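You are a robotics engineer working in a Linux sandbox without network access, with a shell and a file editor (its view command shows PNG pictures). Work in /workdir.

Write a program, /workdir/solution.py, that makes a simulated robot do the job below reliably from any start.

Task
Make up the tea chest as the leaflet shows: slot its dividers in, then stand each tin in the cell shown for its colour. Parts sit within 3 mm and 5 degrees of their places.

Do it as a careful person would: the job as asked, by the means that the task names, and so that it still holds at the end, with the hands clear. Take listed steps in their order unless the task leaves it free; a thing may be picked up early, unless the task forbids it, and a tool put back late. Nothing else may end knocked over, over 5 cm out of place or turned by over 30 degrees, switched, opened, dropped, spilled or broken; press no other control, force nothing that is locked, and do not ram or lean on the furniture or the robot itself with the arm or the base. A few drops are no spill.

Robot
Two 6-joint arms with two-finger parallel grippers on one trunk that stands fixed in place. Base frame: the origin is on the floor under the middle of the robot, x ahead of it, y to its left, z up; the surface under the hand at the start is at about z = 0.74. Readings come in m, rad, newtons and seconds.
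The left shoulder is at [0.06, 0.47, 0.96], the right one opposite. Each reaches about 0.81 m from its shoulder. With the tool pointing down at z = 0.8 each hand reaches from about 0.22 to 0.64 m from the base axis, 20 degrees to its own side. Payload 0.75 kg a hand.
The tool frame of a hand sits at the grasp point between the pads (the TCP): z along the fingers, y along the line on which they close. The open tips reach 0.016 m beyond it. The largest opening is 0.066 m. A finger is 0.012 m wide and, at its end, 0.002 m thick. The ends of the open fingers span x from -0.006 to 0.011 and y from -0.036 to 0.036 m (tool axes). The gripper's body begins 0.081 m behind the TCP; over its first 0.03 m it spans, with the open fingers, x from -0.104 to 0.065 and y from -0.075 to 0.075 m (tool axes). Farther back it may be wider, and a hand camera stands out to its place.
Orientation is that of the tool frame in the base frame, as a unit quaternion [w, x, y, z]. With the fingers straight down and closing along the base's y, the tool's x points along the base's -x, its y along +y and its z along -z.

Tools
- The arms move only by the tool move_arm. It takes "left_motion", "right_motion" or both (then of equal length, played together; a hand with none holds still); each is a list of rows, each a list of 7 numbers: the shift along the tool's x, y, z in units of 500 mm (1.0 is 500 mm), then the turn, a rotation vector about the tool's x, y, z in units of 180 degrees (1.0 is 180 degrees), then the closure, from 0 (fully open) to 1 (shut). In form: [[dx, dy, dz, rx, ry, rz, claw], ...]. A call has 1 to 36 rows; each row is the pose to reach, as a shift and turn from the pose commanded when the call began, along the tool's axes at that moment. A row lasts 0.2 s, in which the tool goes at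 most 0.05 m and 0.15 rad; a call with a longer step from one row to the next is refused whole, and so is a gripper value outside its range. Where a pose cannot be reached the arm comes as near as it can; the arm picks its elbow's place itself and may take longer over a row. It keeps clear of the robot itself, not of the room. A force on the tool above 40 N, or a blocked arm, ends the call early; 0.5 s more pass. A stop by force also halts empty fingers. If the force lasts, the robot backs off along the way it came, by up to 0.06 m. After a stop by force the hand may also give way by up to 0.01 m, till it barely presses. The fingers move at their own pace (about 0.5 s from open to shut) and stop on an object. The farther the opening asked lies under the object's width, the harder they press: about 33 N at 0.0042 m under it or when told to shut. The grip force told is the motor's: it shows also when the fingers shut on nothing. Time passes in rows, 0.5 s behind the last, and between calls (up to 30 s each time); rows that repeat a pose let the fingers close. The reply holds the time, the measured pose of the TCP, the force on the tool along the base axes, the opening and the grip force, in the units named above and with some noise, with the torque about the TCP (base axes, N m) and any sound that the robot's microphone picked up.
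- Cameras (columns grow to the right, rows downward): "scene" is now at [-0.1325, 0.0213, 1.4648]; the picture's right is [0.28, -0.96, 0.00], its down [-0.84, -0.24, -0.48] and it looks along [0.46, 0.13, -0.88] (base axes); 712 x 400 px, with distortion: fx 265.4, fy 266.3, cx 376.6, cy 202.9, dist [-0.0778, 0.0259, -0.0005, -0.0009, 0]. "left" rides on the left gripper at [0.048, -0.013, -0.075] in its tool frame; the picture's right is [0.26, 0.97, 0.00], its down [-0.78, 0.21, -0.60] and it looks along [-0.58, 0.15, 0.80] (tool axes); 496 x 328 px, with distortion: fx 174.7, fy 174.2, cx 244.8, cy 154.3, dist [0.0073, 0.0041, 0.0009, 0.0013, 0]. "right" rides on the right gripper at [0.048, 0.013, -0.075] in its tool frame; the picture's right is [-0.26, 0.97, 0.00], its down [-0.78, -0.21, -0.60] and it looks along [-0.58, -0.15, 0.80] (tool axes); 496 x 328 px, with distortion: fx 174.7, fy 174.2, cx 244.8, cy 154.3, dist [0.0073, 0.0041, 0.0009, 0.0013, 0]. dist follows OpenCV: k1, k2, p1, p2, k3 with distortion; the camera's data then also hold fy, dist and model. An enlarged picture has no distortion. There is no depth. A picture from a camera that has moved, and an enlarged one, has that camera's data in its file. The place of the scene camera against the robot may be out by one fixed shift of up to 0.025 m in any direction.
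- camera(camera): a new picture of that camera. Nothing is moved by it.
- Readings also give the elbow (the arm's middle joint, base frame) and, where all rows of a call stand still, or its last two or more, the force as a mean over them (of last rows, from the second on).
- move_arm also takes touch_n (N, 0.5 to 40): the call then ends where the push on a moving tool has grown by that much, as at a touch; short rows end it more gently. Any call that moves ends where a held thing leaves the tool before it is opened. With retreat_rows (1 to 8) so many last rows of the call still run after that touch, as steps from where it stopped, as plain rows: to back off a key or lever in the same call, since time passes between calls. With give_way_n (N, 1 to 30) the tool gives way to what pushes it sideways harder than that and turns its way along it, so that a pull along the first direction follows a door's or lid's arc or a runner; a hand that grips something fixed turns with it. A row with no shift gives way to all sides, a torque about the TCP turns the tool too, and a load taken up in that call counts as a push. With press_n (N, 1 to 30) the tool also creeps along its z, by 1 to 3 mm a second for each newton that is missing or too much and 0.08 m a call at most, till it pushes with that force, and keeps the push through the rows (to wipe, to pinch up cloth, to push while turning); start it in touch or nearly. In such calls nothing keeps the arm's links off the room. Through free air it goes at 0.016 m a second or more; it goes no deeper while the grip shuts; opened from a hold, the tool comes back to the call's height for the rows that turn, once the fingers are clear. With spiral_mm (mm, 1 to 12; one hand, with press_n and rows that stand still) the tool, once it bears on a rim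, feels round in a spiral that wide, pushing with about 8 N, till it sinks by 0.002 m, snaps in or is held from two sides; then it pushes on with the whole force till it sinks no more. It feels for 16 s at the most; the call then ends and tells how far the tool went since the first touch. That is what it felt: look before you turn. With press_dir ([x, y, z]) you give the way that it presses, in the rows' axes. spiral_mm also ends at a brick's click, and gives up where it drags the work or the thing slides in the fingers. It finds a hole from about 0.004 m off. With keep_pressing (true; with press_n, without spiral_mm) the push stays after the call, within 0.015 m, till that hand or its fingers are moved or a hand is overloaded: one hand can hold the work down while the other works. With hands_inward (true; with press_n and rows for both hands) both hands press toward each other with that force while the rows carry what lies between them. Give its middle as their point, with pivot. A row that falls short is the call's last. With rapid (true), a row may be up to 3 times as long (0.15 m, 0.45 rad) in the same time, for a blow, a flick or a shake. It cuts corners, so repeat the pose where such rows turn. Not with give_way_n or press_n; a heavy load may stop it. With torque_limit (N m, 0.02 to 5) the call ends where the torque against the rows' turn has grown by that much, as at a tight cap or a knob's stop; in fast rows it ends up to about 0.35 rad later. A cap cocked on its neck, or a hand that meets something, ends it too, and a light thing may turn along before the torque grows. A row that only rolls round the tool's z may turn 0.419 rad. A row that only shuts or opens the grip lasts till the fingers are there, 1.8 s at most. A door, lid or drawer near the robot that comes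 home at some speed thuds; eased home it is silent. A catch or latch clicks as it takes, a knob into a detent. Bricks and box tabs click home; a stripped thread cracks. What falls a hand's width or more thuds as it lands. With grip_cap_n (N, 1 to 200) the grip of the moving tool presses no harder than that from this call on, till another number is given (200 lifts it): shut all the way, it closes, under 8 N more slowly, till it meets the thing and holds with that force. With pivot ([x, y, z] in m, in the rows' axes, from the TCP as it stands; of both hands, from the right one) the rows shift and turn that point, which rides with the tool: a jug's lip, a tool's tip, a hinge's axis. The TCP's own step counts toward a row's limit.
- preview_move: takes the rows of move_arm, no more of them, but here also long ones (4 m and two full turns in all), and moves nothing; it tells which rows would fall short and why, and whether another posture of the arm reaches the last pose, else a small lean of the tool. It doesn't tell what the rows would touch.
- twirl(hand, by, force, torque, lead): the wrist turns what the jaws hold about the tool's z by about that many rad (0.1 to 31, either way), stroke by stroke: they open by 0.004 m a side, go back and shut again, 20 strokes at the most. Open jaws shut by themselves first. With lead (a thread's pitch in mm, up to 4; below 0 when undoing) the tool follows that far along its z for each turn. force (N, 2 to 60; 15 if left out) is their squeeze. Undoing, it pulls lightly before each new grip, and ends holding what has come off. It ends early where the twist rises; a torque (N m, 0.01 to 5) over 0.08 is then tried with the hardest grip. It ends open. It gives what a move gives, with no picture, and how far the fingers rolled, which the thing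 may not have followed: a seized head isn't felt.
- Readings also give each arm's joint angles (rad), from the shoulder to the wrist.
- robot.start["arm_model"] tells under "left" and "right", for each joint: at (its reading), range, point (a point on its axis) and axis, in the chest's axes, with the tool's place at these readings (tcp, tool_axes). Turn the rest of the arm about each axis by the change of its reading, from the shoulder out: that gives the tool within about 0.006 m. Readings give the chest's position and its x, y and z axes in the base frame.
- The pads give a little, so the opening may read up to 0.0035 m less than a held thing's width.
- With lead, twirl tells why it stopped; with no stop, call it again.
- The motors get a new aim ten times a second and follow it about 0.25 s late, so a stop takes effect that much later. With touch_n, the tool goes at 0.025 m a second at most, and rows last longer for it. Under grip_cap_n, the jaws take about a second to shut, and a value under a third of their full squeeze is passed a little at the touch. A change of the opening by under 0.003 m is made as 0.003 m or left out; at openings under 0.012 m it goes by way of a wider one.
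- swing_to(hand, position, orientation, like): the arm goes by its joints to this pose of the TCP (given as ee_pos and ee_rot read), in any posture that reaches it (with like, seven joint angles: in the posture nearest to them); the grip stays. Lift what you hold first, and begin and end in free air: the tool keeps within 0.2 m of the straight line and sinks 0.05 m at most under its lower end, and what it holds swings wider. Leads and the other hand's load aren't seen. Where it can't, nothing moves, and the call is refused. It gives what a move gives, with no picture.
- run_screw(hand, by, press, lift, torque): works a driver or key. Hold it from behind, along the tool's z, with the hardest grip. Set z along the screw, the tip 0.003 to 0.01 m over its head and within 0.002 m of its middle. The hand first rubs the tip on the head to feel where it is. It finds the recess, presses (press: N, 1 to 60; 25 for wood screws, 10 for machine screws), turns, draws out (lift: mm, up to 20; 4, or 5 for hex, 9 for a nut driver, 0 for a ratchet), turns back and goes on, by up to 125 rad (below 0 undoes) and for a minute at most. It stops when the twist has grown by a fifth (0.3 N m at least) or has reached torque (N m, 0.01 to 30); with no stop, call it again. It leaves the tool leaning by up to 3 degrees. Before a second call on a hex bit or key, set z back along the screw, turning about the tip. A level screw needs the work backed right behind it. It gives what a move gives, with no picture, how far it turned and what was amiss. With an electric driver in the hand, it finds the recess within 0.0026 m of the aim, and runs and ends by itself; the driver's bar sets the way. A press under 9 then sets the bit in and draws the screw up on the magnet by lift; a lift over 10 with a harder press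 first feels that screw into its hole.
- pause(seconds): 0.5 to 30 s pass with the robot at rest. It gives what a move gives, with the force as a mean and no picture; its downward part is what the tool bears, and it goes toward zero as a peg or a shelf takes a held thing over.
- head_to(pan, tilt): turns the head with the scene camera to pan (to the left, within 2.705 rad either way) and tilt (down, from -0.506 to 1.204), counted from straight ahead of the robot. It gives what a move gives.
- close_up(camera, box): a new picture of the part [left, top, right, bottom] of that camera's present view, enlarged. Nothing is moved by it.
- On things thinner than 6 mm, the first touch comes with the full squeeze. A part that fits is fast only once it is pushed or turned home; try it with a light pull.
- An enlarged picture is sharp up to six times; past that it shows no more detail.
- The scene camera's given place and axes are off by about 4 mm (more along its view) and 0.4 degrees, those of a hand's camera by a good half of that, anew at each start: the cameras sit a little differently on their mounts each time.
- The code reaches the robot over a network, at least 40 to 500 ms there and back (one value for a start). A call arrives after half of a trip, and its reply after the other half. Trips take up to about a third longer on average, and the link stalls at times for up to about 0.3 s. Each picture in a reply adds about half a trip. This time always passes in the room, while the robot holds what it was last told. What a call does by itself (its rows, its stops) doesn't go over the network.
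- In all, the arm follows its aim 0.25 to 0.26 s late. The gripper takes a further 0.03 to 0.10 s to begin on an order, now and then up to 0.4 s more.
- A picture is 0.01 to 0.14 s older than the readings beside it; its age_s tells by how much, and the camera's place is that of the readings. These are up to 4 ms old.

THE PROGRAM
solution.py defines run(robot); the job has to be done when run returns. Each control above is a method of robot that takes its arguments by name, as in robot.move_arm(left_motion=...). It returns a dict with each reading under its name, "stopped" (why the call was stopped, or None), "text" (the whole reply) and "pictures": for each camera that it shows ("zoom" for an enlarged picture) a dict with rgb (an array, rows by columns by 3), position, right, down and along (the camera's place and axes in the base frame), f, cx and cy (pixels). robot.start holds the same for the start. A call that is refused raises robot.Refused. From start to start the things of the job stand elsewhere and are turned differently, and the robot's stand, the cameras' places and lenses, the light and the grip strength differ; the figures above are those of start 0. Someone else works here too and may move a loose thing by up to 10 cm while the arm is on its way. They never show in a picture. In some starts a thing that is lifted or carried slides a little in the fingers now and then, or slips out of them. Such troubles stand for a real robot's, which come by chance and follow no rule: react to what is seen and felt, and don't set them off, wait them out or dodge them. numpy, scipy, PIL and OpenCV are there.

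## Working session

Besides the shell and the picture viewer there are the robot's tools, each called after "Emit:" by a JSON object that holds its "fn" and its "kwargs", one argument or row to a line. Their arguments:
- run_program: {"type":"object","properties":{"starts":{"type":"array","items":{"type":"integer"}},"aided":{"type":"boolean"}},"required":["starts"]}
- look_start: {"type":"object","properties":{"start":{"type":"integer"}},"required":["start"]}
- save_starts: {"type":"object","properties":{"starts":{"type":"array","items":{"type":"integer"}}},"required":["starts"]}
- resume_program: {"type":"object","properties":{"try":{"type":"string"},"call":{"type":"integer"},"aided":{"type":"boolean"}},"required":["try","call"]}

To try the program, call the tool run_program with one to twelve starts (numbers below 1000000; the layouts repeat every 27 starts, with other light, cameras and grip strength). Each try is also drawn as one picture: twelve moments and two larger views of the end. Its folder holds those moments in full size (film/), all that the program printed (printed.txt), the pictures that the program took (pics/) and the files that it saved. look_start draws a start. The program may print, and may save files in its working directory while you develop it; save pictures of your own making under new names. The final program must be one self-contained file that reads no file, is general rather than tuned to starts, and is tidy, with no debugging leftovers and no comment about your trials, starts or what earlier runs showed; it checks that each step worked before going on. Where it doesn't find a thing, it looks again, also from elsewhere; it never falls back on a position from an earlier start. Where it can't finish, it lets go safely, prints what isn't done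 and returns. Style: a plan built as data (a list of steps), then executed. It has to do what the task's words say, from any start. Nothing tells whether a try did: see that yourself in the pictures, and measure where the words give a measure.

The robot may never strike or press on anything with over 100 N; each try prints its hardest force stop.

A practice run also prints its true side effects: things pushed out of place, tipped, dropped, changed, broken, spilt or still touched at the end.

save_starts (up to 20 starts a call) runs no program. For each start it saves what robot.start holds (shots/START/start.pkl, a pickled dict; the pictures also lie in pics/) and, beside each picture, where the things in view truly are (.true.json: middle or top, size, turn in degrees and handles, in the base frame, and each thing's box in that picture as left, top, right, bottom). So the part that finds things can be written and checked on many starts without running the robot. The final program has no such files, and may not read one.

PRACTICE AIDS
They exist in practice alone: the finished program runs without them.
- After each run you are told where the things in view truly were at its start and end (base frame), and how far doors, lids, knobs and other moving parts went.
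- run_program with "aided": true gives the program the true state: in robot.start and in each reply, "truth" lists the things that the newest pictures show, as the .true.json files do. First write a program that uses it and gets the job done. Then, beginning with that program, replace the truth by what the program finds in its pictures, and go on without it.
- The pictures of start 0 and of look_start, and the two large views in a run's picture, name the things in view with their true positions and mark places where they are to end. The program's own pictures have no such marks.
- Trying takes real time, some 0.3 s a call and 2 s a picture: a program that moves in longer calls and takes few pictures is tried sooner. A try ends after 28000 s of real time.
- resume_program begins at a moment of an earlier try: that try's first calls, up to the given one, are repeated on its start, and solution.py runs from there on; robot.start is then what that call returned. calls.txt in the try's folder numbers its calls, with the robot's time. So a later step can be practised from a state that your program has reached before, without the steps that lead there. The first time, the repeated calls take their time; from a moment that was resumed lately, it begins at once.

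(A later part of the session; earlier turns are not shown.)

```bash
cd /workdir && cat src/a_head.py src/e_survey.py src/g_lookout.py
```

```text
"""Make up the tea chest: slot the dividers in, then stand each tin in its cell."""
from collections import Counter, namedtuple
from contextlib import suppress
from functools import cached_property
from itertools import product

import cv2
import numpy as np
from numpy.lib.stride_tricks import sliding_window_view
from scipy.ndimage import gaussian_filter, gaussian_filter1d
from scipy.optimize import least_squares, linear_sum_assignment
from scipy.spatial import cKDTree
from scipy.spatial.transform import Rotation

MM = 0.001
DEG = np.pi / 180
X, Y, Z = np.eye(3)

# The parts. A part's origin is the middle of its underside; the chest's label faces its -y.
TABLE = 0.74
CHEST_L, CHEST_W, RIM, FLOOR = 0.224, 0.118, 0.0467, 0.0067
WALL, GROOVE_DEPTH, GROOVE_W, PITCH = 0.008, 0.003, 0.0048, 0.053
LONG_L, SHORT_L, BOARD_T, BOARD_H = 0.213, 0.107, 0.004, 0.040
STAND_SLOTS, STAND_FLOOR, STAND_H = (0.054, 0.018, -0.018, -0.054), 0.006, 0.018
TIN_R, LID_RING = 0.0226, 0.01925
TIN_SEAM, TIN_BAND, TIN_BRIM, TIN_H = 0.0013, 0.054, 0.0652, 0.066

# Colours of top faces, as they look beside a table top of neutral grey.
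GREY, BAMBOO, WALNUT, SLATE = (1.0, 1.0, 1.0), (1.15, 0.93, 0.64), (0.62, 0.45, 0.34), (0.49, 0.49, 0.53)
GOLD, SILVER, LIGHT_INK, DARK_INK = (1.2, 0.95, 0.5), (1.1, 1.1, 1.15), (1.5, 1.5, 1.5), (0.4, 0.35, 0.3)
TIN_COLOURS = {
    "black": (0.38, 0.38, 0.38), "blue": (0.50, 0.65, 1.04), "cream": (1.38, 1.31, 1.18),
    "green": (0.56, 0.88, 0.64), "orange": (1.44, 0.84, 0.53), "purple": (0.85, 0.62, 1.05),
    "red": (1.10, 0.54, 0.51), "yellow": (1.35, 1.10, 0.33),
}

# The hand, in its tool frame. Sections through a finger: z, least and most x, least and most y beyond the pad.
WIDEST = 0.066
PAD, TIP = np.array([(3.5, 0, 12), (3.5, 0, 16)]) * MM
FINGER = np.array([
    (16, -1.3, 8.4, 0.1, 2.2), (-20, -13.9, 15.8, 3.5, 17.2), (-36, -23, 21, 3, 23), (-43, -28, 27, 3, 24),
    (-49, -30, 29, 3, 24), (-55, -27, 27, 3, 24), (-59, -22, 22, 3, 24), (-72, -22, 22, 3, 24),
]) * MM
HAND_BOXES = np.array([
    (-32, 32, -75, 75, -105, -72), (33, 66, -28, 28, -90, -60),
    (-104, -20, -25, 25, -135, -81), (-35, 35, -35, 35, -230, -105),
]) * MM


class Trouble(Exception):
    """A step did not come off as planned."""


# ---------------------------------------------------------------- geometry

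def turn(vector):
    return cv2.Rodrigues(np.array(vector, float))[0]


def turn_vector(matrix):
    return Rotation.from_matrix(matrix).as_rotvec()


def unit(v):
    return v / (np.linalg.norm(v, axis=-1, keepdims=True) + 1e-12)


def wrap(angle, period=2 * np.pi):
    return (angle + period / 2) % period - period / 2


class Pose:
    """A rigid transform; a @ b composes two, a(points) maps points."""

    def __init__(self, p=(0, 0, 0), R=None):
        self.p = np.array(p, float)
        self.R = np.eye(3) if R is None else np.array(R, float)

    def __matmul__(self, other):
        return Pose(self(other.p), self.R @ other.R)

    def __call__(self, points):
        return np.asarray(points, float) @ self.R.T + self.p

    def inv(self):
        return Pose(-self.p @ self.R, self.R.T)

    def shifted(self, by):
        return Pose(self.p + by, self.R)

    def turned(self, vector, about=None):
        about = self.p if about is None else about
        R = turn(vector)
        return Pose(about + R @ (self.p - about), R @ self.R)

    def towards(self, other, share):
        step = turn_vector(other.R @ self.R.T)
        return Pose(self.p + share * (other.p - self.p), turn(share * step) @ self.R)

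    def gap(self, other):
        """Distance and angle to another pose."""
        return np.linalg.norm(other.p - self.p), np.linalg.norm(turn_vector(other.R @ self.R.T))

    @property
    def yaw(self):
        return np.arctan2(self.R[1, 0], self.R[0, 0])

    @property
    def tilt(self):
        return np.arccos(np.clip(self.R[2, 2], -1, 1))


def on_table(x, y, yaw=0.0, height=0.0):
    return Pose((x, y, TABLE + height), turn(Z * yaw))


def spun(pose, angle):
    return pose @ Pose(R=turn(Z * angle))


def hand_axes(heading, lean=0.0):
    """Fingers down, camera looking along heading, tips leaning that way by lean."""
    return turn(Z * heading) @ turn(-Y * lean) @ np.diag([-1.0, 1.0, -1.0])


# ---------------------------------------------------------------- finding things by their colours

GRID_STEP = 0.003
GRID = np.stack(np.meshgrid(np.arange(0.09, 0.90, GRID_STEP), np.arange(-0.63, 0.66, GRID_STEP), [TABLE],
                            indexing="ij"), -1)[:, :, 0]
PALETTE = {"grey": GREY, "bamboo": BAMBOO, "walnut": WALNUT, "slate": SLATE, **TIN_COLOURS}
UNSEEN = 0.25

# Where the leaflet's sheet has its five figures and its view from above, and the scale of that view.
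FIGURES = [(-0.136, 0.189), (0, 0.189), (0.136, 0.189), (-0.136, 0.048), (0, 0.066)]
PANEL_MIDDLE, PANEL_SCALE = np.array([0.1353, 0.063, 0]), 0.55

Found = namedtuple("Found", "score pose")


def tone(colour):
    """Redness and blueness against green, and brightness, as logarithms."""
    level = np.log(colour)
    return np.stack([level[..., 0] - level[..., 1], level[..., 2] - level[..., 1], level[..., 1]], -1)


def tone_gap(tones, others):
    return np.linalg.norm((tones - others) * [1, 0.6, 0.4], axis=-1)


def unlikeness(tones, colour):
    """How far the tones are from a colour in light or shade, in squared likely deviations."""
    wanted = tone(colour)
    strength, hue = np.linalg.norm(wanted[:2]), np.arctan2(wanted[1], wanted[0])
    off = tones[..., :2] - wanted[:2]
    along = off @ [np.cos(hue), np.sin(hue)] / (0.022 + 0.27 * strength)
    across = off @ [-np.sin(hue), np.cos(hue)] / (0.022 + 0.09 * strength)
    shade = 0.08 if colour == GREY else 0.25
    return along ** 2 + across ** 2 + ((tones[..., 2] - wanted[2] + shade) / (0.15 + shade)) ** 2


def frame(half_x, half_y, height):
    """Points round a rectangle."""
    return np.array([(x * half_x, y * half_y, height) for x in np.linspace(-1, 1, 7) for y in np.linspace(-1, 1, 4)
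                     if abs(x) == 1 or abs(y) == 1])


class Survey:
    """Looks for things on the table in one picture."""

    def __init__(self, view, white=None):
        """White is the bare table's colour in this camera; by default it is taken from the picture."""
        if white is None:
            table = view.project(GRID[60:190:4, 40:390:4].reshape(-1, 3))
            seen = view.shows(table)
            white = np.median(view.sample(table[seen]) if seen.any() else view.smooth.reshape(-1, 3), axis=0)
        self.view, self.white = view, white
        self.tones = tone((view.smooth + 4) / (white + 4))
        odds = {name: np.exp(-0.5 * unlikeness(self.tones, colour)) for name, colour in PALETTE.items()}
        total = sum(odds.values()) + 0.002
        self.shares = {name: np.float32(odd / total * view.clear) for name, odd in odds.items()}
        self.shares["black"] = self.shares["black"] + 0.5 * self.shares["slate"]
        self.shares["brown"] = self.shares["walnut"] + self.shares["orange"] + 0.002 / total
        stain = np.maximum(np.linalg.norm(self.tones[..., :2], axis=2), -self.tones[..., 2] / 4)
        self.shares["ink"] = np.clip(stain / 0.1 - 0.5, 0, 1)
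        self.pixels = {}

    def tin_colour(self, points):
        """The tins' colour that these points show most of."""
        pixels = self.view.project(points)
        return max(TINS, key=lambda name: self.view.sample(pixels, self.shares[name]).mean())

    def lid_colour(self, tin):
        """The colour that shows where the lid of a tin in this pose would be; that of wood if there is none."""
        lid = tin(np.vstack([ring(radius, TIN_H, 16) for radius in (0.008, 0.013, 0.018)]))
        shown = np.median(self.view.sample(self.view.project(lid), self.tones), axis=0)
        return min([*TINS, "bamboo", "walnut"], key=lambda name: tone_gap(shown, tone(PALETTE[name])))

    def shows_divider(self, shape, pose):
        """Whether the top edge of a divider in this pose shows the red of walnut all along, not that of bamboo."""
        edge = pose(np.linspace(-X, X, 24) * (shape.length / 2 - 0.005) + Z * BOARD_H)
        redness = self.view.sample(self.view.project(edge), self.tones)[:, 0]
        return np.mean(redness > (tone(WALNUT)[0] + tone(BAMBOO)[0]) / 2) > 0.8

    def scan(self, name, inside, outside, yaws=(0.0,), allowed=True):
        """The place where that colour shows at the inside points and not at the outside ones."""
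        image = (self.shares[name] * self.view.clear).astype(np.float32)
        points = np.vstack([inside, outside])
        weights = np.r_[np.full(len(inside), 1 / len(inside)), np.full(len(outside), -1 / len(outside))]
        heights = np.round(points[:, 2] / 0.002).astype(int)
        layers = {}
        for height in set(heights):
            if height not in self.pixels:
                self.pixels[height] = self.view.project(GRID + Z * height * 0.002).astype(np.float32)
            layers[height] = np.pad(cv2.remap(image, self.pixels[height], None, cv2.INTER_LINEAR), 100)
        best = Found(-1.0, None)
        for yaw in yaws:
            total = np.zeros(GRID.shape[:2], np.float32)
            steps = np.round(points @ turn(Z * yaw).T / GRID_STEP).astype(int) + 100
            for (i, j, _), height, weight in zip(steps, heights, weights):
                total += np.float32(weight) * layers[height][i:i + len(total), j:j + total.shape[1]]
            total = cv2.GaussianBlur(total, (0, 0), 0.8) * allowed
            index = np.unravel_index(total.argmax(), total.shape)
            if total[index] > best.score:
                best = Found(total[index], Pose(GRID[index], turn(Z * yaw)))
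        return best

    def chest(self):
        a, b = CHEST_L / 2, CHEST_W / 2
        inside = np.vstack([frame(a - 0.005, b - 0.005, height) for height in (RIM, 0.004)])
        outside = np.vstack([frame(a + 0.007, b + 0.007, height) for height in (RIM, 0)])
        return self.scan("bamboo", inside, outside, np.arange(0, 180, 3) * DEG)

    def stand(self, dividers, yaws, allowed):
        """The stand, found by the dividers in it or, once it is empty, by its own colour."""
        inside, outside = [], []
        for shape, pose in dividers:
            half = shape.length / 2
            inside.append(pose([(x * (half - 0.005), 0, z) for x in np.linspace(-1, 1, 6) for z in (0.022, 0.034)]))
            outside.append(pose([(x * (half + 0.009), 0, z) for x in (-1, 1) for z in (0.022, 0.034)]))
            outside.append(pose([(x * half, 0, BOARD_H + 0.006) for x in (-0.8, 0, 0.8)]))
        if not inside:
            return self.scan("slate", frame(0.037, 0.062, STAND_H), frame(0.058, 0.083, STAND_H / 2), yaws, allowed)
        return self.scan("walnut", np.vstack(inside), np.vstack(outside), yaws, allowed)

    def tin(self, colour, allowed):
        inside = np.vstack([ring(0.017, TIN_H), ring(0.013, 0.044, 4), ring(0.013, 0.022, 4), ring(0.013, 0.004, 4)])
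        return self.scan(colour, inside, ring(0.033, TIN_H, 12), allowed=allowed)

    @cached_property
    def edges(self):
        """For each of eight directions, how clearly an edge across it shows at or beside each pixel."""
        down, right = np.gradient(self.view.smooth, axis=(0, 1))
        slopes = np.array([np.linalg.norm(np.cos(angle) * right + np.sin(angle) * down, axis=2)
                           for angle in np.arange(8, dtype=np.float32) * np.pi / 8])
        contrast = np.maximum(slopes - np.roll(slopes, 4, 0), 0) / (self.view.smooth.mean(2) + 40)
        return gaussian_filter(contrast ** 2 / (contrast ** 2 + 0.04 ** 2), (0, 1.2, 1.2))

    def leaflet(self):
        """The leaflet, found by the pattern that its figures make on the paper."""
        a, b = PANEL_SCALE * CHEST_L / 2, PANEL_SCALE * CHEST_W / 2
        figures = np.array([(x + dx, y - dx / 4, 0) for x, y in FIGURES for dx in (-0.034, 0, 0.034)])
        ink = [PANEL_MIDDLE + frame(a - 0.004, b - 0.004, 0), figures - Y * 0.021, figures + Y * 0.019]
        paper = [PANEL_MIDDLE + frame(a + 0.006, b + 0.006, 0), figures - Y * 0.04, figures[:9] + Y * 0.042]
        return self.scan("ink", SHEET(np.vstack(ink)), SHEET(np.vstack(paper)), np.arange(-140, -39, 2.5) * DEG)

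    def layout(self, leaflet):
        """The colour that the leaflet's view from above shows in each cell, and how well they all match."""
        discs = [leaflet(SHEET(PANEL_MIDDLE + PANEL_SCALE * cell + ring(0.005, 0))) for cell in CELLS]
        tones = np.median(self.view.sample(self.view.project(discs), self.tones), axis=1)
        misses = tone_gap(tones[:, None], tone(list(TIN_COLOURS.values())) - [0, 0, 0.35])
        cells, chosen = linear_sum_assignment(misses)
        return [list(TIN_COLOURS)[k] for k in chosen], misses[cells, chosen].max()


class Tracker:
    """Looks for one part in one picture, by its outline and its colour."""

    MARGIN = 200

    def __init__(self, survey, shape, known=(), before=None):
        """Colour counts only where no known body passes for it; what an earlier picture showed too counts less."""
        self.view = view = survey.view
        self.shape, rays = shape, view.rays(3)
        face = cast(view.pose.p, rays.reshape(-1, 3), known)[1].reshape(rays.shape[:2])
        telling = np.array([1] + [body.shape is not LEAFLET and body.shape.shade != shape.shade for body in known])
        telling = cv2.resize(telling[face // FACES].astype(np.float32), tuple(view.size))
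        edges = survey.edges
        if before:
            news = view.news(before)
            telling = np.maximum(0.3 * telling, news)
            edges = edges * np.maximum(0.5, cv2.dilate(news, np.ones((9, 9))))
        self.colour = cv2.blur(np.float32(survey.shares[shape.shade] * telling), (3, 3)) * view.clear
        self.layers = np.array([np.pad(np.uint8(100 * np.where(view.clear, layer, UNSEEN) + 0.5), self.MARGIN,
                                       constant_values=100 * UNSEEN) for layer in (*edges, self.colour)])

    def patches(self):
        """Points over the table where the biggest patches of the part's colour are."""
        view, eye, rays = self.view, self.view.pose.p, self.view.rays()
        points = eye + rays * ((TABLE + 0.04 - eye[2]) / np.minimum(rays[..., 2:], -0.1))
        colour = self.colour * (points[..., 0] > 0.1) * (points[..., 0] < 0.8) * (np.abs(points[..., 1]) < 0.7)
        mass = cv2.GaussianBlur(colour, (0, 0), 0.008 * view.f[0] / (eye[2] - TABLE))
        for _ in range(3):
            index = np.unravel_index(mass.argmax(), mass.shape)
            if mass[index] < 0.1:
                return
            point = points[index]
            for _ in range(4):
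                near = np.linalg.norm(points - point, axis=2) < self.shape.radius + 0.01
                point = np.average(points[near], axis=0, weights=colour[near] ** 2 + 1e-6)
            mass[near] = mass[index] = colour[near] = 0
            yield point

    def sweep(self, pose, reach):
< truncated lines 315-623 >
....cos(3 * DEG)
            play = (along_table if flat else anywhere)(pose(shape.centre), 2 * MM, 2 * DEG)
        around = [*self.everything(name), *hands]
        fit = match(name, [view], [Body(shape, pose)], np.vstack([blur, play]), around, least=least)
        self.loose[name] = Body(shape, fit.move @ pose)
        return self.loose[name].pose

    def pinpoint(self, name):
        """Makes sure by an enlarged picture that a part stands where it is taken to."""
        shape, pose = self.loose[name]
        blur = anywhere(pose.p, MM, 0.2 * DEG)
        view = self.overhead(pose(shape.centre) + CUBE * (0.105 if name in DIVIDERS else 0.035))
        if name in self.racked():
            self.sight_stand(view, blur)
        self.sight_loose(view, name, blur, 0.48)

    def sight_placed(self, view, name, chest, least=0.3):
        """The pose against its place of a part that is in it, or nearly."""
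        shape, place = SHAPES[name], chest @ self.places[name]
        along, across, _ = place.R.T
        play = np.vstack([slides(along * 0.5 * MM, across * 0.4 * MM, Z * 2.5 * MM),
                          swivels(place.p, across * 1.5 * DEG)])
        if name not in DIVIDERS:
            play = slides(X * 2 * MM, Y * 2 * MM)
        freedoms = np.vstack([play, anywhere(place.p, 0.2 * MM, 0.2 * DEG)])
        around = [Body(CHEST, chest)] + moved([body for other, body in self.fitted.items() if other != name], chest)
        return place.inv() @ match(name, [view], [Body(shape, place)], freedoms, around, least=least).move @ place

    def review(self, name):
        """Books a part that the last survey shows in its place as fitted or, if it is not quite home, as loose."""
        shape, place = SHAPES[name], self.chest @ self.places[name]
        if self.fitted.pop(name, None):
            self.loose[name] = Body(shape, place)
        if name in DIVIDERS:
            local = self.sight_placed(self.close_view, name, self.chest, least=0.15)
            if not Survey(self.close_view, self.latest.white).shows_divider(shape, place @ local):
                raise Trouble(f"the {name} does not stand in its grooves")
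        elif self.latest.lid_colour(place) == shape.shade and right_way_round([self.close_view], place, []) >= 0:
            local = self.sight_placed(self.close_view, name, self.chest)
        else:
            raise Trouble(f"the {name} does not stand in its cell")
        self.loose[name] = Body(shape, place @ local)
        if seated(shape, local):
            self.fitted[name] = Body(self.loose.pop(name).shape, self.places[name])

    def inspect(self, names):
        """Looks these parts over with the hands clear."""
        self.survey()
        for name in names:
            with suppress(Trouble):
                self.review(name)

    def locate(self, name):
        """Makes sure where a part is: where it was last seen, in its place, in its slot or elsewhere."""
        shape, place, trusted = SHAPES[name], self.chest @ self.places[name], self.misses[name] % 3 < 2
        self.before.setdefault(name, self.latest.view)
        if trusted and name in self.loose and not begun(shape, place.inv() @ self.loose[name].pose):
            with suppress(Trouble):
                return self.pinpoint(name)
        with suppress(Trouble):
            return self.review(name)
        if trusted and name in DIVIDERS:
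            self.loose[name] = Body(shape, self.loose["stand"].pose @ SLOTS[name])
            with suppress(Trouble):
                return self.pinpoint(name)
        self.loose.pop(name, None)
        self.search(name)

    def go(self, arm, goal):
        """Brings one arm to a pose over the table, the other one being out of the way."""
        self.partner(arm).park()
        arm.bias = None
        points, leaflet = hand_points(WIDEST), self.loose.get("leaflet")
        if leaflet and any(clearance(pose(points), [leaflet]) < 0.004 for pose in arm.route(goal)[:-1]):
            for end in (arm.tool, goal):
                arm.travel(arm.within_reach(end.shifted(leaflet.pose.R[:, 1] * -0.07)))
        arm.travel(goal)

    def look_from(self, arm, pose):
        arm.claw = 1.0 if arm.held else 0.0
        self.go(arm, pose)
        return arm.look()

    def trackers(self, name):
        """Looks for a part from one place after another."""
        shape, known, first = SHAPES[name], self.everything(), self.clear_view()
        for survey in self.surveys(first):
            yield Tracker(survey, shape, known, self.before[name] if survey is first else None)
        self.clear_view()
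        yield Tracker(Survey(self.overhead(WHOLE_TABLE)), shape, known)

    def search(self, name):
        """Finds a part however it lies, by its colour and by what has changed on the table."""
        for tracker in self.trackers(name):
            for point in tracker.patches():
                with suppress(Trouble):
                    return self.examine(name, point)
        raise Trouble(f"the {name} is nowhere in view")

    def examine(self, name, point):
        """Works out how a part lies near a point, from the scene camera and the hands'."""
        shape, known = SHAPES[name], self.everything()
        arms = sorted(self.arms, key=lambda arm: np.linalg.norm(arm.chain.shoulder - point))
        posts = [(arm, pose) for arm in arms for pose in self.viewpoints(arm, point + Z * 0.02)]
        near = [Tracker(Survey(self.look_from(*post)), shape, known) for post in posts[:3]]
        self.clear_view()
        region, poses = point + CUBE * (shape.radius + 0.05), None
        for _ in range(2):
            survey = Survey(self.overhead(region), self.latest.white)
            trackers = [Tracker(survey, shape, known, self.before[name])] + near
            score, pose = resting_pose(trackers, poses or likely_poses(trackers, point), known)
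            region, poses = np.vstack([pose(shape.hull) + 0.015 * step for step in CUBE]), [pose]
        if score < 0.55 or name not in DIVIDERS and survey.tin_colour(pose(shape.skin[:, 0])) != shape.shade:
            raise Trouble(f"the {name} is not there")
        self.loose[name] = Body(shape, pose)

    # ------------------------------------------------------------ the part in the fingers

    def sight_held(self, arm, own, outer, shared, around, loose):
        """Sets how the part sits in the fingers; gives the twist that mends what the outer views were aligned by.

        Outer are views from elsewhere, each with the doubt about its pose; shared is a doubt that they all have.
        A loose part may have slid or swung in the fingers since it was last seen.
        """
        shape, pad, (x, y, z) = SHAPES[arm.held], arm.tool(PAD), arm.tool.R.T
        slide, swing = (3 * MM, 4 * DEG) if loose else (MM, 2 * DEG)
        play = np.vstack([slides(x * slide, y * 0.5 * MM, z * slide),
                          swivels(pad, x * 0.4 * DEG, y * swing, z * 0.25 * DEG)])
        views = [view for view, _ in outer] + [own]
        blocks = [shared, play] + [doubt for _, doubt in outer] + [slides(*np.eye(3) * 0.3 * MM)]
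        common, freedoms, *sways = apart(blocks)
        sways = [sway - common for sway in sways[:-1]] + sways[-1:]
        order = -1 if isinstance(shape, Tin) else 1
        poses, fits = [], []
        for angle, drop in product((0, -10 * DEG, 10 * DEG), (0, 0.014, 0.007)):
            poses.append(arm.tool @ squared(shape, arm.hold.turned(Y * angle, PAD).shifted(-drop * arm.tool.R[2])))
            fits.append(Fitter(views[::order], [Body(shape, poses[-1])], freedoms, around, sways=sways[::order]).run())
            if fits[-1].score > (0.48 if loose else 0.36) or fits[0].count < 40:
                break
        best = likeliest(fits)
        if fits[best].score < 0.27:
            if fits[0].count < 40:
                return np.zeros(6)
            raise Trouble(f"the {arm.held} does not show in the fingers")
        arm.hold = arm.tool.inv() @ fits[best].move @ poses[best]
        return fits[best].amounts[:len(shared)] @ shared

    def check_hold(self, arm):
        """Finds how the part sits in the fingers, away from the chest."""
        own = arm.look()
        arm.check_grip()
        scene = self.overhead(arm.tool.p + CUBE * 0.105)
        doubt = anywhere(arm.tool.p, 1.5 * MM, 0.3 * DEG)
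        self.sight_held(arm, own, [(scene, doubt)], 0 * doubt, self.everything(), True)

    def observe(self, arm, place, loose=False):
        """Finds how the part sits in the fingers, and gives its place as this hand sees it."""
        own, watcher = arm.look(), self.partner(arm)
        arm.check_grip()
        held = Body(SHAPES[arm.held], arm.tool @ arm.hold)
        region = np.vstack([pose(held.shape.hull) + 0.015 * step
                            for pose in (held.pose, self.chest @ place) for step in CUBE])
        nudge, sights = along_table(self.chest.p, 0.003, 1 * DEG), []
        with suppress(Trouble):
            scene = self.overhead(np.vstack([region, self.chest(CHEST.hull)]))
            blur = anywhere(self.chest.p, 0.6 * MM, 0.15 * DEG)
            sights.append((scene, self.sight_chest(scene, self.chest, np.vstack([blur, nudge]), [held], 0.55, 150)))
            self.chest, nudge = level(sights[0][1].pose), nudge / 8
        if not watcher.resting:
            with suppress(Trouble):
                side, blur = watcher.look(region), anywhere(region.mean(0), 0.0025, 0.4 * DEG)
                side.blank_arm(arm)
                sights.insert(0, (side, self.sight_chest(side, self.chest, blur, [held])))
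        chest = (arm.bias or Pose()) @ self.chest
        doubt = np.vstack([anywhere(arm.tool.p, 1.2 * MM, 0.25 * DEG) * (0.5 if arm.bias else 1), nudge])
        try:
            chest, doubt = self.sight_chest(own, chest, doubt, [held], 0.4)
        except Trouble:
            if not sights:
                raise
        for view, sight in sights:
            view.pose = chest @ sight.pose.inv() @ view.pose
        shared = np.vstack([doubt, slides(X * 0.5 * MM, Y * 0.5 * MM, unit(chest.p - own.pose.p) * 1.2 * MM)])
        around = [Body(CHEST, chest)] + self.inside(chest) + self.others()
        outer = [(view, sight.doubt) for view, sight in sights]
        chest = twisted(chest, self.sight_held(arm, own, outer, shared, around, loose))
        arm.bias = chest @ self.chest.inv()
        return chest @ place

    # ------------------------------------------------------------ getting the hands' bearings

    def viewpoints(self, arm, point):
        """Poses from which a hand's camera has a point in clear view from different sides."""
        away, points = point - arm.chain.shoulder, hand_points(WIDEST)
        for swing, slant in ((-40, 35), (0, 12), (45, 35), (0, 48)):
            for extra in range(0, 40, 4):
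                heading = np.arctan2(away[1], away[0]) + swing * DEG
                angle = (slant + extra) * DEG
                pose = arm.facing(point, heading, angle, 0.2 / np.cos(angle))
                if arm.strain(pose) < 3 and pose.p[0] > 0.16 and clearance(pose(points), self.others()) > 0.015:
                    yield pose
                    break

    def label_side(self, view, chest):
        """Evidence that the label is on the chest's -y wall (above 0) or on its +y wall (below 0)."""
        evidence = 0.0
        for side in (-1, 1):
            spots = (-0.08, -0.06, 0.06, 0.08, -0.03, -0.01, 0.01, 0.03)
            points = chest([(x, side * CHEST_W / 2, 0.026) for x in spots])
            pixels, rays = view.project(points), unit(points - view.pose.p)
            reach = cast(view.pose.p, rays, [Body(CHEST, chest)] + self.others())[0]
            seen = view.shows(pixels) & (reach > np.linalg.norm(points - view.pose.p, axis=1) - 0.002)
            if -side * (rays @ chest.R[:, 1]).mean() > 0.2 and seen[:4].sum() > 1 and seen[4:].sum() > 2:
                redness = tone(view.sample(pixels) + 4)[:, 0]
                greener = np.median(redness[:4][seen[:4]]) - np.median(redness[4:][seen[4:]])
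                evidence -= side * np.clip(greener / 0.12 - 1, -1, 1)
        return evidence

    def take_bearings(self):
        """Looks at the chest with all cameras, and works out their errors and those of the joints' readings."""
        self.chest, self.mend = None, Pose()
        survey = self.clear_view()
        first = self.find_chest(survey)
        self.chest, sights = level(first), []
        evidence = self.label_side(survey.view, first)
        for arm in self.arms:
            for pose in list(self.viewpoints(arm, self.chest.p + Z * 0.03)):
                arm.travel(pose)
                view = arm.look()
                known = sum(sight[0] is arm for sight in sights)
                if not known:
                    arm.find_mount(view)
                roll = swivels(arm.tool.p, arm.tool.R[:, 2] * (1.5 if known else 5) * DEG)
                freedoms = np.vstack([anywhere(arm.tool.p, 0.004 if known else 0.01, 1.3 * DEG), roll])
                fit = Fitter([view], [Body(CHEST, self.chest)], freedoms).run(seeds=500, keep=6)
                if fit.score > 0.55 and fit.count > 100:
                    evidence += self.label_side(view, fit.move @ self.chest)
                    sights.append((arm, arm.q, arm.tool.inv() @ fit.move @ self.chest))
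                    self.reconcile(first, sights)
            arm.park()
        if any(sum(sight[0] is arm for sight in sights) < 2 for arm in self.arms) or self.reconcile(first, sights) > 5:
            raise Trouble("the hands' cameras do not agree on where the chest is")
        if abs(evidence) < 0.5:
            raise Trouble("the chest's label is not in view")
        self.mend = self.chest @ first.inv()
        self.chest = spun(self.chest, 0 if evidence > 0 else np.pi)
        if self.find_chest(self.clear_view()).gap(self.chest)[0] > 0.004:
            raise Trouble("the chest was moved while the cameras looked at it")

    def reconcile(self, first, sights):
        """Sets the joints' offsets and the chest's pose that suit all sights best; gives the worst miss."""
        likely = np.tile([0.01, 0.01, 0.01, 0.025, 0.025, 0.08], 2)

        def misses(x):
            chest, out = on_table(*x[12:]), []
            for arm, q, in_hand in sights:
                seen = arm.chain.forward(q + x[:12].reshape(2, 6)[self.arms.index(arm)])[0] @ in_hand
                out += [(seen.p - chest.p) / (0.6 * MM), turn_vector(seen.R @ chest.R.T) / (0.25 * DEG)]
            return np.r_[x[:12] / likely, (x[12:14] - first.p[:2]) / 0.015, wrap(x[14] - first.yaw) / (0.6 * DEG),
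                         np.concatenate(out)]

        start = np.r_[self.arms[0].offsets, self.arms[1].offsets, self.chest.p[:2], self.chest.yaw]
        result = least_squares(misses, start, x_scale=0.01)
        self.arms[0].offsets, self.arms[1].offsets = result.x[:12].reshape(2, 6)
        self.chest = on_table(*result.x[12:])
        return np.abs(result.fun[15:]).max()
```

```bash
cd /workdir && sed -n 185,291p src/e_survey.py
```

```text
                point = np.average(points[near], axis=0, weights=colour[near] ** 2 + 1e-6)
            mass[near] = mass[index] = colour[near] = 0
            yield point

    def sweep(self, pose, reach):
        """How well the picture shows the part within reach of a pose, and the pose shifted across the view to there."""
        view, eye, centre = self.view, self.view.pose.p, pose(self.shape.centre)
        scale = view.f[0] / max(view.pose.inv()(centre)[2], 0.05)
        corners = cv2.convexHull(view.project(pose(self.shape.hull)).astype(np.float32))[:, 0]
        sides = np.roll(corners, -1, 0) - corners
        run = np.r_[0, np.cumsum(np.linalg.norm(sides, axis=1))]
        side, share = np.divmod(np.interp(np.arange(48) / 48 * run[-1], run, np.arange(len(run))), 1)
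        side = side.astype(int)
        rim, out = corners[side] + share[:, None] * sides[side], unit(sides[side][:, ::-1] * [1, -1])
        area = np.maximum(self.shape.skin[:, 1] @ pose.R.T @ unit(eye - centre), 0)
        probes = np.vstack([rim, rim + out * (1.5 + 0.003 * scale), view.project(pose(self.shape.skin[area > 0, 0]))])
        slopes = np.round(np.arctan2(out[:, 1], out[:, 0]) * 8 / np.pi) % 8
        layer = np.r_[slopes, np.full(len(probes) - 48, 8)].astype(int)
        weights = np.r_[np.full(48, 1 / 48), np.full(48, -0.6 / 48), 0.6 * area[area > 0] / (area.sum() + 0.1)]
        half, stride = int(min(reach * scale, self.MARGIN / 2)) + 1, int(scale * 0.001) + 1
        windows = sliding_window_view(self.layers, (2 * half + 1,) * 2, axis=(1, 2))[..., ::stride, ::stride]
        last = np.array(windows.shape[2:0:-1]) - 1
        column, row = np.clip(np.round(probes) + self.MARGIN - half, 0, last).astype(int).T
        total = np.tensordot(np.float32(weights / 100), windows[layer, row, column], 1)
        down, right = np.array(np.unravel_index(total.argmax(), total.shape)) * stride - half
        return Found(total.max(), pose.shifted(view.pose.R @ [right, down, 0] / scale))

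    def lowered(self, pose, height):
        """The pose slid along the line of sight till the part's lowest point is that high over the table."""
        ray = pose(self.shape.centre) - self.view.pose.p
        return pose.shifted(ray / ray[2] * (TABLE + height - pose(self.shape.hull)[:, 2].min()))


def distinct(shape, finds, count):
    """The best few of the finds whose poses differ."""
    chosen = []
    for _, pose in sorted(finds, key=lambda find: -find.score):
        hull = cKDTree(pose(shape.hull))
        if all(hull.query(other(shape.hull))[0].max() > 0.009 for other in chosen):
            chosen.append(pose)
        if len(chosen) == count:
            break
    return chosen


def likely_poses(trackers, point):
    """Poses of a part near a point: its attitude is searched for in the first picture, its height in the others."""
    first, shape = trackers[0], trackers[0].shape
    finds = [first.sweep(Pose(point - R @ shape.centre, R), 0.04) for R in shape.attitudes]
    poses = [first.lowered(pose, height) for pose in distinct(shape, finds, 40) for height in np.arange(20) * 0.004]
    return distinct(shape, [Found(sum(each.sweep(pose, 0.002).score for each in trackers), pose) for pose in poses], 5)


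def laid_down(shape, pose):
    """The nearest pose in which a part rests on the table; a lying tin is rolled till its y is level."""
    if isinstance(shape, Tin) and abs(pose.R[2, 2]) < 0.98:
        pose = spun(pose, np.arctan2(pose.R[2, 1], pose.R[2, 0]))
    upward = pose.R[:, np.abs(pose.R[2]).argmax()]
    slant = np.cross(upward, Z) * np.sign(upward[2])
    laid = pose.turned(unit(slant) * np.arcsin(np.linalg.norm(slant)), pose(shape.centre))
    return laid.shifted(Z * (TABLE - laid(shape.hull)[:, 2].min()))


def end_for_end(shape, pose):
    return pose.turned(pose.R[:, 0] * np.pi, pose(shape.centre))


def right_way_round(views, tin, known):
    """Evidence that a tin's lid is where its pose says (above 0) or that the bare base is there (below 0)."""
    steps, evidence = np.linspace(-0.011, 0.011, 15), 0.0
    for view in views:
        eye = view.pose.p
        side = np.sign(tin.inv()(eye)[2] - TIN_H / 2)
        points = tin(np.stack(np.meshgrid(steps, steps, TIN_H / 2 * (1 + side)), -1).reshape(-1, 3))
        pixels, rays, reach = view.project(points), unit(points - eye), np.linalg.norm(points - eye, axis=1)
        detail = -side * (rays @ tin.R[:, 2] / reach).mean() * view.f[0] * MM
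        if detail > 0.15 and (view.shows(pixels) & (cast(eye, rays, known)[0] > reach - 2 * MM)).mean() > 0.9:
            shade = np.log(view.sample(pixels)[:, 1] + 4).reshape(len(steps), -1)
            lettering = np.abs(shade - gaussian_filter(shade, 1.5, mode="nearest"))[2:-2, 2:-2].mean()
            evidence += side * detail * np.clip(lettering / 0.012 - 1, -1, 1)
    return evidence


def resting_pose(trackers, poses, known):
    """How a part lies, worked out from these rough poses, and how well the pictures bear that out."""
    shape, views = trackers[0].shape, [tracker.view for tracker in trackers]

    def fitted(pose, play=anywhere):
        blurs = [slides(*np.eye(3) * 1.5 * MM)] * len(views)
        freedoms, *sways = apart([play(pose(shape.centre), 0.003, 5 * DEG)] + blurs)
        fit = Fitter(views, [Body(shape, pose)], freedoms, known, sways=sways).run()
        shown = trackers[0].sweep(fit.move @ pose, 0.003).score
        return Found(fit.score * fit.count / (fit.count + 25) + 0.3 * shown, fit.move @ pose)

    def best(finds):
        return max(finds, key=lambda find: find.score)

    found = best([fitted(pose) for pose in poses])
    for _ in range(2):
        found = best([fitted(found.pose), fitted(end_for_end(shape, found.pose))])
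    if isinstance(shape, Tin) and right_way_round(views, found.pose, known) < -0.03:
        found = fitted(end_for_end(shape, found.pose))
    laid = fitted(trackers[0].lowered(laid_down(shape, found.pose), 0), along_table)
    if found.pose(shape.hull)[:, 2].min() < TABLE + 0.004:
        return laid
    sunk = clearance(laid.pose(0.9 * shape.hull + 0.1 * shape.centre), known) <= 0
    return found if sunk or found.score > laid.score + 0.1 else laid
```

```bash
cd /workdir && sed -n 1,215p src/g_lookout.py
```

```text
# ---------------------------------------------------------------- keeping track of the table

WORK_AREA = box_points(np.array([0.17, 0.72, -0.55, 0.55, TABLE, TABLE + TIN_H]), 1)
WHOLE_TABLE = box_points(np.array([0.17, 0.8, -0.8, 0.8, TABLE, TABLE + TIN_H]), 1)
LEAFLET_AREA = box_points(np.array([0.58, 0.85, -0.42, 0.52, TABLE, TABLE + 0.28]), 1)
DIVIDERS = ("long divider", "first short divider", "second short divider", "third short divider")
TIN_NAMES = [colour + " tin" for colour in TINS]
DIVIDER_PLACES = [Pose(Z * FLOOR)] + [Pose((x, 0, FLOOR), turn(Z * np.pi / 2)) for x in (-PITCH, 0, PITCH)]
SLOTS = {name: body.pose for name, body in zip(DIVIDERS, RACKED)}
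SHAPES = {"chest": CHEST, **{name: body.shape for name, body in zip(DIVIDERS, RACKED)},
          **dict(zip(TIN_NAMES, TINS.values()))}

# A pose as one picture shows it, with the doubt that is left of it.
Sight = namedtuple("Sight", "pose doubt")


def level(pose, height=0.0):
    return on_table(pose.p[0], pose.p[1], pose.yaw, height)


def squared(shape, hold):
    """A part's pose in the tool frame, brought square between the pads."""
    across = hold.R[:, np.abs(hold.R[1]).argmax()]
    hold = hold.turned(np.cross(across, Y) * np.sign(across[1]), PAD)
    return hold.shifted(-Y * hold(shape.centre)[1])


def seated(shape, local, slack=0.0):
    """Whether a part is well within its tolerance, given its pose against its place."""
    askew = 0 if isinstance(shape, Tin) else wrap(local.yaw, np.pi)
    off = np.linalg.norm(local(shape.centre) - shape.centre)
    return off < 2.4 * MM + slack and max(abs(askew), local.tilt) < 4 * DEG


def begun(shape, local):
    """Whether a part is well on its way in, given its pose against its place."""
    askew = 0 if isinstance(shape, Tin) else wrap(local.yaw, np.pi)
    return np.hypot(*local.p[:2]) < 0.007 and local.p[2] < 0.028 and max(abs(askew), local.tilt) < 9 * DEG


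def match(name, views, movers, freedoms, others=(), riders=(), least=0.42, fewest=20):
    """The fit of these bodies to the pictures; trouble if they don't show there."""
    fit = Fitter(views, movers, freedoms, others, riders).run()
    if fit.score < least or fit.count < fewest:
        raise Trouble(f"the {name} is not where it was expected")
    return fit


class Lookout:
    """What stands where, as the cameras have shown it."""

    def __init__(self, robot):
        self.robot = robot
        self.arms = [Arm(robot, "left"), Arm(robot, "right")]
        self.mend, self.wide, self.latest, self.close_view, self.chest = Pose(), None, None, None, None
        self.loose, self.fitted, self.places = {}, {}, dict(zip(DIVIDERS, DIVIDER_PLACES))
        self.before, self.misses, self.reasons = {}, Counter(), {}

    def inside(self, chest, kind=object):
        return [Body(shape, chest @ pose) for shape, pose in self.fitted.values() if isinstance(shape, kind)]

    def others(self, *but):
        return [body for name, body in self.loose.items() if name not in but] + [PLATE]

    def everything(self, *but):
        return self.others(*but) + [Body(CHEST, self.chest)] + self.inside(self.chest)

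    def partner(self, arm):
        return self.arms[1 - self.arms.index(arm)]

    def missing(self):
        """The parts that are neither in their places nor in a hand."""
        return [name for name in self.places if name not in [*self.fitted, *(arm.held for arm in self.arms)]]

    def racked(self):
        """The dividers that are taken to be in their stand."""
        stand = self.loose["stand"].pose
        return [name for name in DIVIDERS
                if name in self.loose and self.loose[name].pose.gap(stand @ SLOTS[name])[0] < 0.012]

    # ------------------------------------------------------------ the scene camera

    def overhead(self, points):
        """An enlarged picture of these points from the scene camera, without the robot's own parts."""
        box = self.wide.box(self.mend.inv()(points))
        view = View(self.robot.close_up(camera="scene", box=box)["pictures"]["zoom"], self.mend)
        view.blank(box_points(np.array([0, 0.18, -0.6, 0.6, 0.83, 0.835]), 1))
        for arm in self.arms:
            if not arm.resting:
                view.blank_arm(arm)
        return view

    def clear_view(self):
        for arm in self.arms:
            arm.park()
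        if self.wide is None:
            self.robot.head_to(pan=0.0, tilt=0.9)
            self.wide = View(self.robot.camera(camera="scene")["pictures"]["scene"])
        self.latest = Survey(self.overhead(WORK_AREA))
        return self.latest

    def sight_chest(self, view, chest, freedoms, others=(), least=0.45, fewest=20):
        movers, riders = [Body(CHEST, chest)] + self.inside(chest, Blocks), self.inside(chest, Tin)
        fit = match("chest", [view], movers, freedoms, [*others, *self.others()], riders, least, fewest)
        return Sight(fit.move @ chest, fit.narrow(freedoms))

    def surveys(self, first):
        """A survey and then, for as long as more are asked for, those of the hands' cameras from over the table."""
        yield first
        for arm in self.arms:
            for pose in self.viewpoints(arm, np.array([0.38, arm.chain.shoulder[1] / 2, TABLE + 0.15])):
                view = self.look_from(arm, pose)
                arm.park()
                yield Survey(view)

    def find_chest(self, survey):
        """The chest as the scene camera sees it, turned the way that it was last known to be."""
        known = [] if self.chest is None else [self.chest]
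        for other, pose in ((other, pose) for other in self.surveys(survey) for pose in [other.chest().pose] + known):
            if known and abs(wrap(pose.yaw - self.chest.yaw)) > np.pi / 2:
                pose = spun(pose, np.pi)
            ray = unit(pose.p - survey.view.pose.p) * (MM if known else 0.02)
            play = along_table(pose.p, 0.005, 2 * DEG) * (1 if other is survey else 2.5)
            rough = np.vstack([anywhere(pose.p, 0.002, 0.2 * DEG), play, slides(ray)])
            fine = np.vstack([anywhere(pose.p, 0.002, 0.3 * DEG), slides(ray / 3)])
            with suppress(Trouble):
                pose = self.sight_chest(survey.view, pose, rough).pose
                view = self.overhead(pose(CHEST.hull * 1.2))
                pose = self.sight_chest(view, pose, fine, least=0.55).pose
                view.pose, self.close_view = level(pose) @ pose.inv() @ view.pose, view
                return pose
        raise Trouble("the chest is not in view")

    def find_leaflet(self, survey):
        """Finds the leaflet; gives the colours that it shows in the cells, or none where it cannot be read."""
        pose = survey.leaflet().pose
        layout, miss = survey.layout(pose)
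        if miss > 0.55:
            return []
        self.loose["leaflet"] = Body(LEAFLET, pose)
        return layout

    def find_stand(self, survey):
        """Finds the stand with the dividers that are still in it, near where it last stood."""
        names, yaws, allowed = DIVIDERS, np.arange(0, 360, 4) * DEG, True
        if "stand" in self.loose:
            names, last = self.racked(), self.loose["stand"].pose
            yaws, allowed = last.yaw + np.arange(-40, 41, 4) * DEG, np.linalg.norm(GRID - last.p, axis=2) < 0.14
        racked = {name: Body(SHAPES[name], SLOTS[name]) for name in names}
        for other in self.surveys(survey):
            other.view.blank(self.chest(CHEST.hull))
            found = other.stand(racked.values(), yaws, allowed)
            if found.score > 0.3:
                self.loose["stand"] = Body(STAND, found.pose)
            if "stand" in self.loose:
                return self.loose.update(zip(racked, moved(racked.values(), self.loose["stand"].pose)))
        raise Trouble("the dividers are not in view")

    def find_tins(self, survey):
        """Finds the tins that are not in yet by their colours, on the table or in a cell."""
        leaflet = self.loose["leaflet"].pose
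        allowed = LEAFLET.distance(leaflet.inv()(GRID.reshape(-1, 3))).reshape(GRID.shape[:2]) > 0.018
        for name in set(self.missing()) - set(DIVIDERS):
            shape, tracker = SHAPES[name], Tracker(survey, SHAPES[name])
            colour, pose = survey.tin(shape.shade, allowed)
            score, pose = tracker.sweep(pose, 0.035)
            if name in self.loose and tracker.sweep(self.loose[name].pose, 0.003).score > score - 0.05 or colour < 0.15:
                continue
            pose, sunk = tracker.lowered(pose, 0), tracker.lowered(pose, FLOOR)
            cell = min(self.chest(CELLS), key=lambda cell: np.linalg.norm(cell - sunk.p)) + Z * FLOOR
            self.loose[name] = Body(shape, Pose(cell) if np.linalg.norm(cell - sunk.p) < PITCH / 2 else pose)

    def survey(self):
        """Finds the chest and, roughly, everything that is not in it yet."""
        survey = self.clear_view()
        self.chest = level(self.find_chest(survey))
        self.find_leaflet(Survey(self.overhead(LEAFLET_AREA)))
        self.find_tins(survey)
        self.find_stand(survey)

    def read_leaflet(self):
        """Gives each tin the cell that the leaflet shows in its colour."""
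        self.clear_view()
        for survey in self.surveys(Survey(self.overhead(LEAFLET_AREA))):
            layout = self.find_leaflet(survey)
            if layout:
                return self.places.update({name + " tin": Pose(cell + Z * FLOOR) for name, cell in zip(layout, CELLS)})
        raise Trouble("the leaflet cannot be read")

    # ------------------------------------------------------------ parts that are not held

    def sight_stand(self, view, blur):
        group = ["stand"] + self.racked()
        freedoms = np.vstack([blur, along_table(self.loose["stand"].pose.p, 0.005, 2 * DEG)])
        move = match("stand", [view], [self.loose[name] for name in group], freedoms, self.everything(*group)).move
        self.loose.update(zip(group, moved([self.loose[name] for name in group], move)))

    def sight_loose(self, view, name, blur, least, hands=()):
        """Mends a loose part's pose by a picture; blur is the doubt about the camera's pose."""
        shape, pose = self.loose[name]
        along, across, _ = pose.R.T
        play = slides(X * 0.005, Y * 0.005)
        if name in DIVIDERS:
            play = np.vstack([slides(along * 2 * MM, across * 0.4 * MM),
                              swivels(pose.p, along * 1.5 * DEG, Z * 0.4 * DEG)])
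        if pose.tilt > 3 * DEG or pose.p[2] > TABLE + FLOOR + 0.005:
            flat = pose(shape.hull)[:, 2].min() < TABLE + MM and np.abs(pose.R[2]).max() > np.cos(3 * DEG)
            play = (along_table if flat else anywhere)(pose(shape.centre), 2 * MM, 2 * DEG)
        around = [*self.everything(name), *hands]
        fit = match(name, [view], [Body(shape, pose)], np.vstack([blur, play]), around, least=least)
        self.loose[name] = Body(shape, fit.move @ pose)
        return self.loose[name].pose

    def pinpoint(self, name):
        """Makes sure by an enlarged picture that a part stands where it is taken to."""
```

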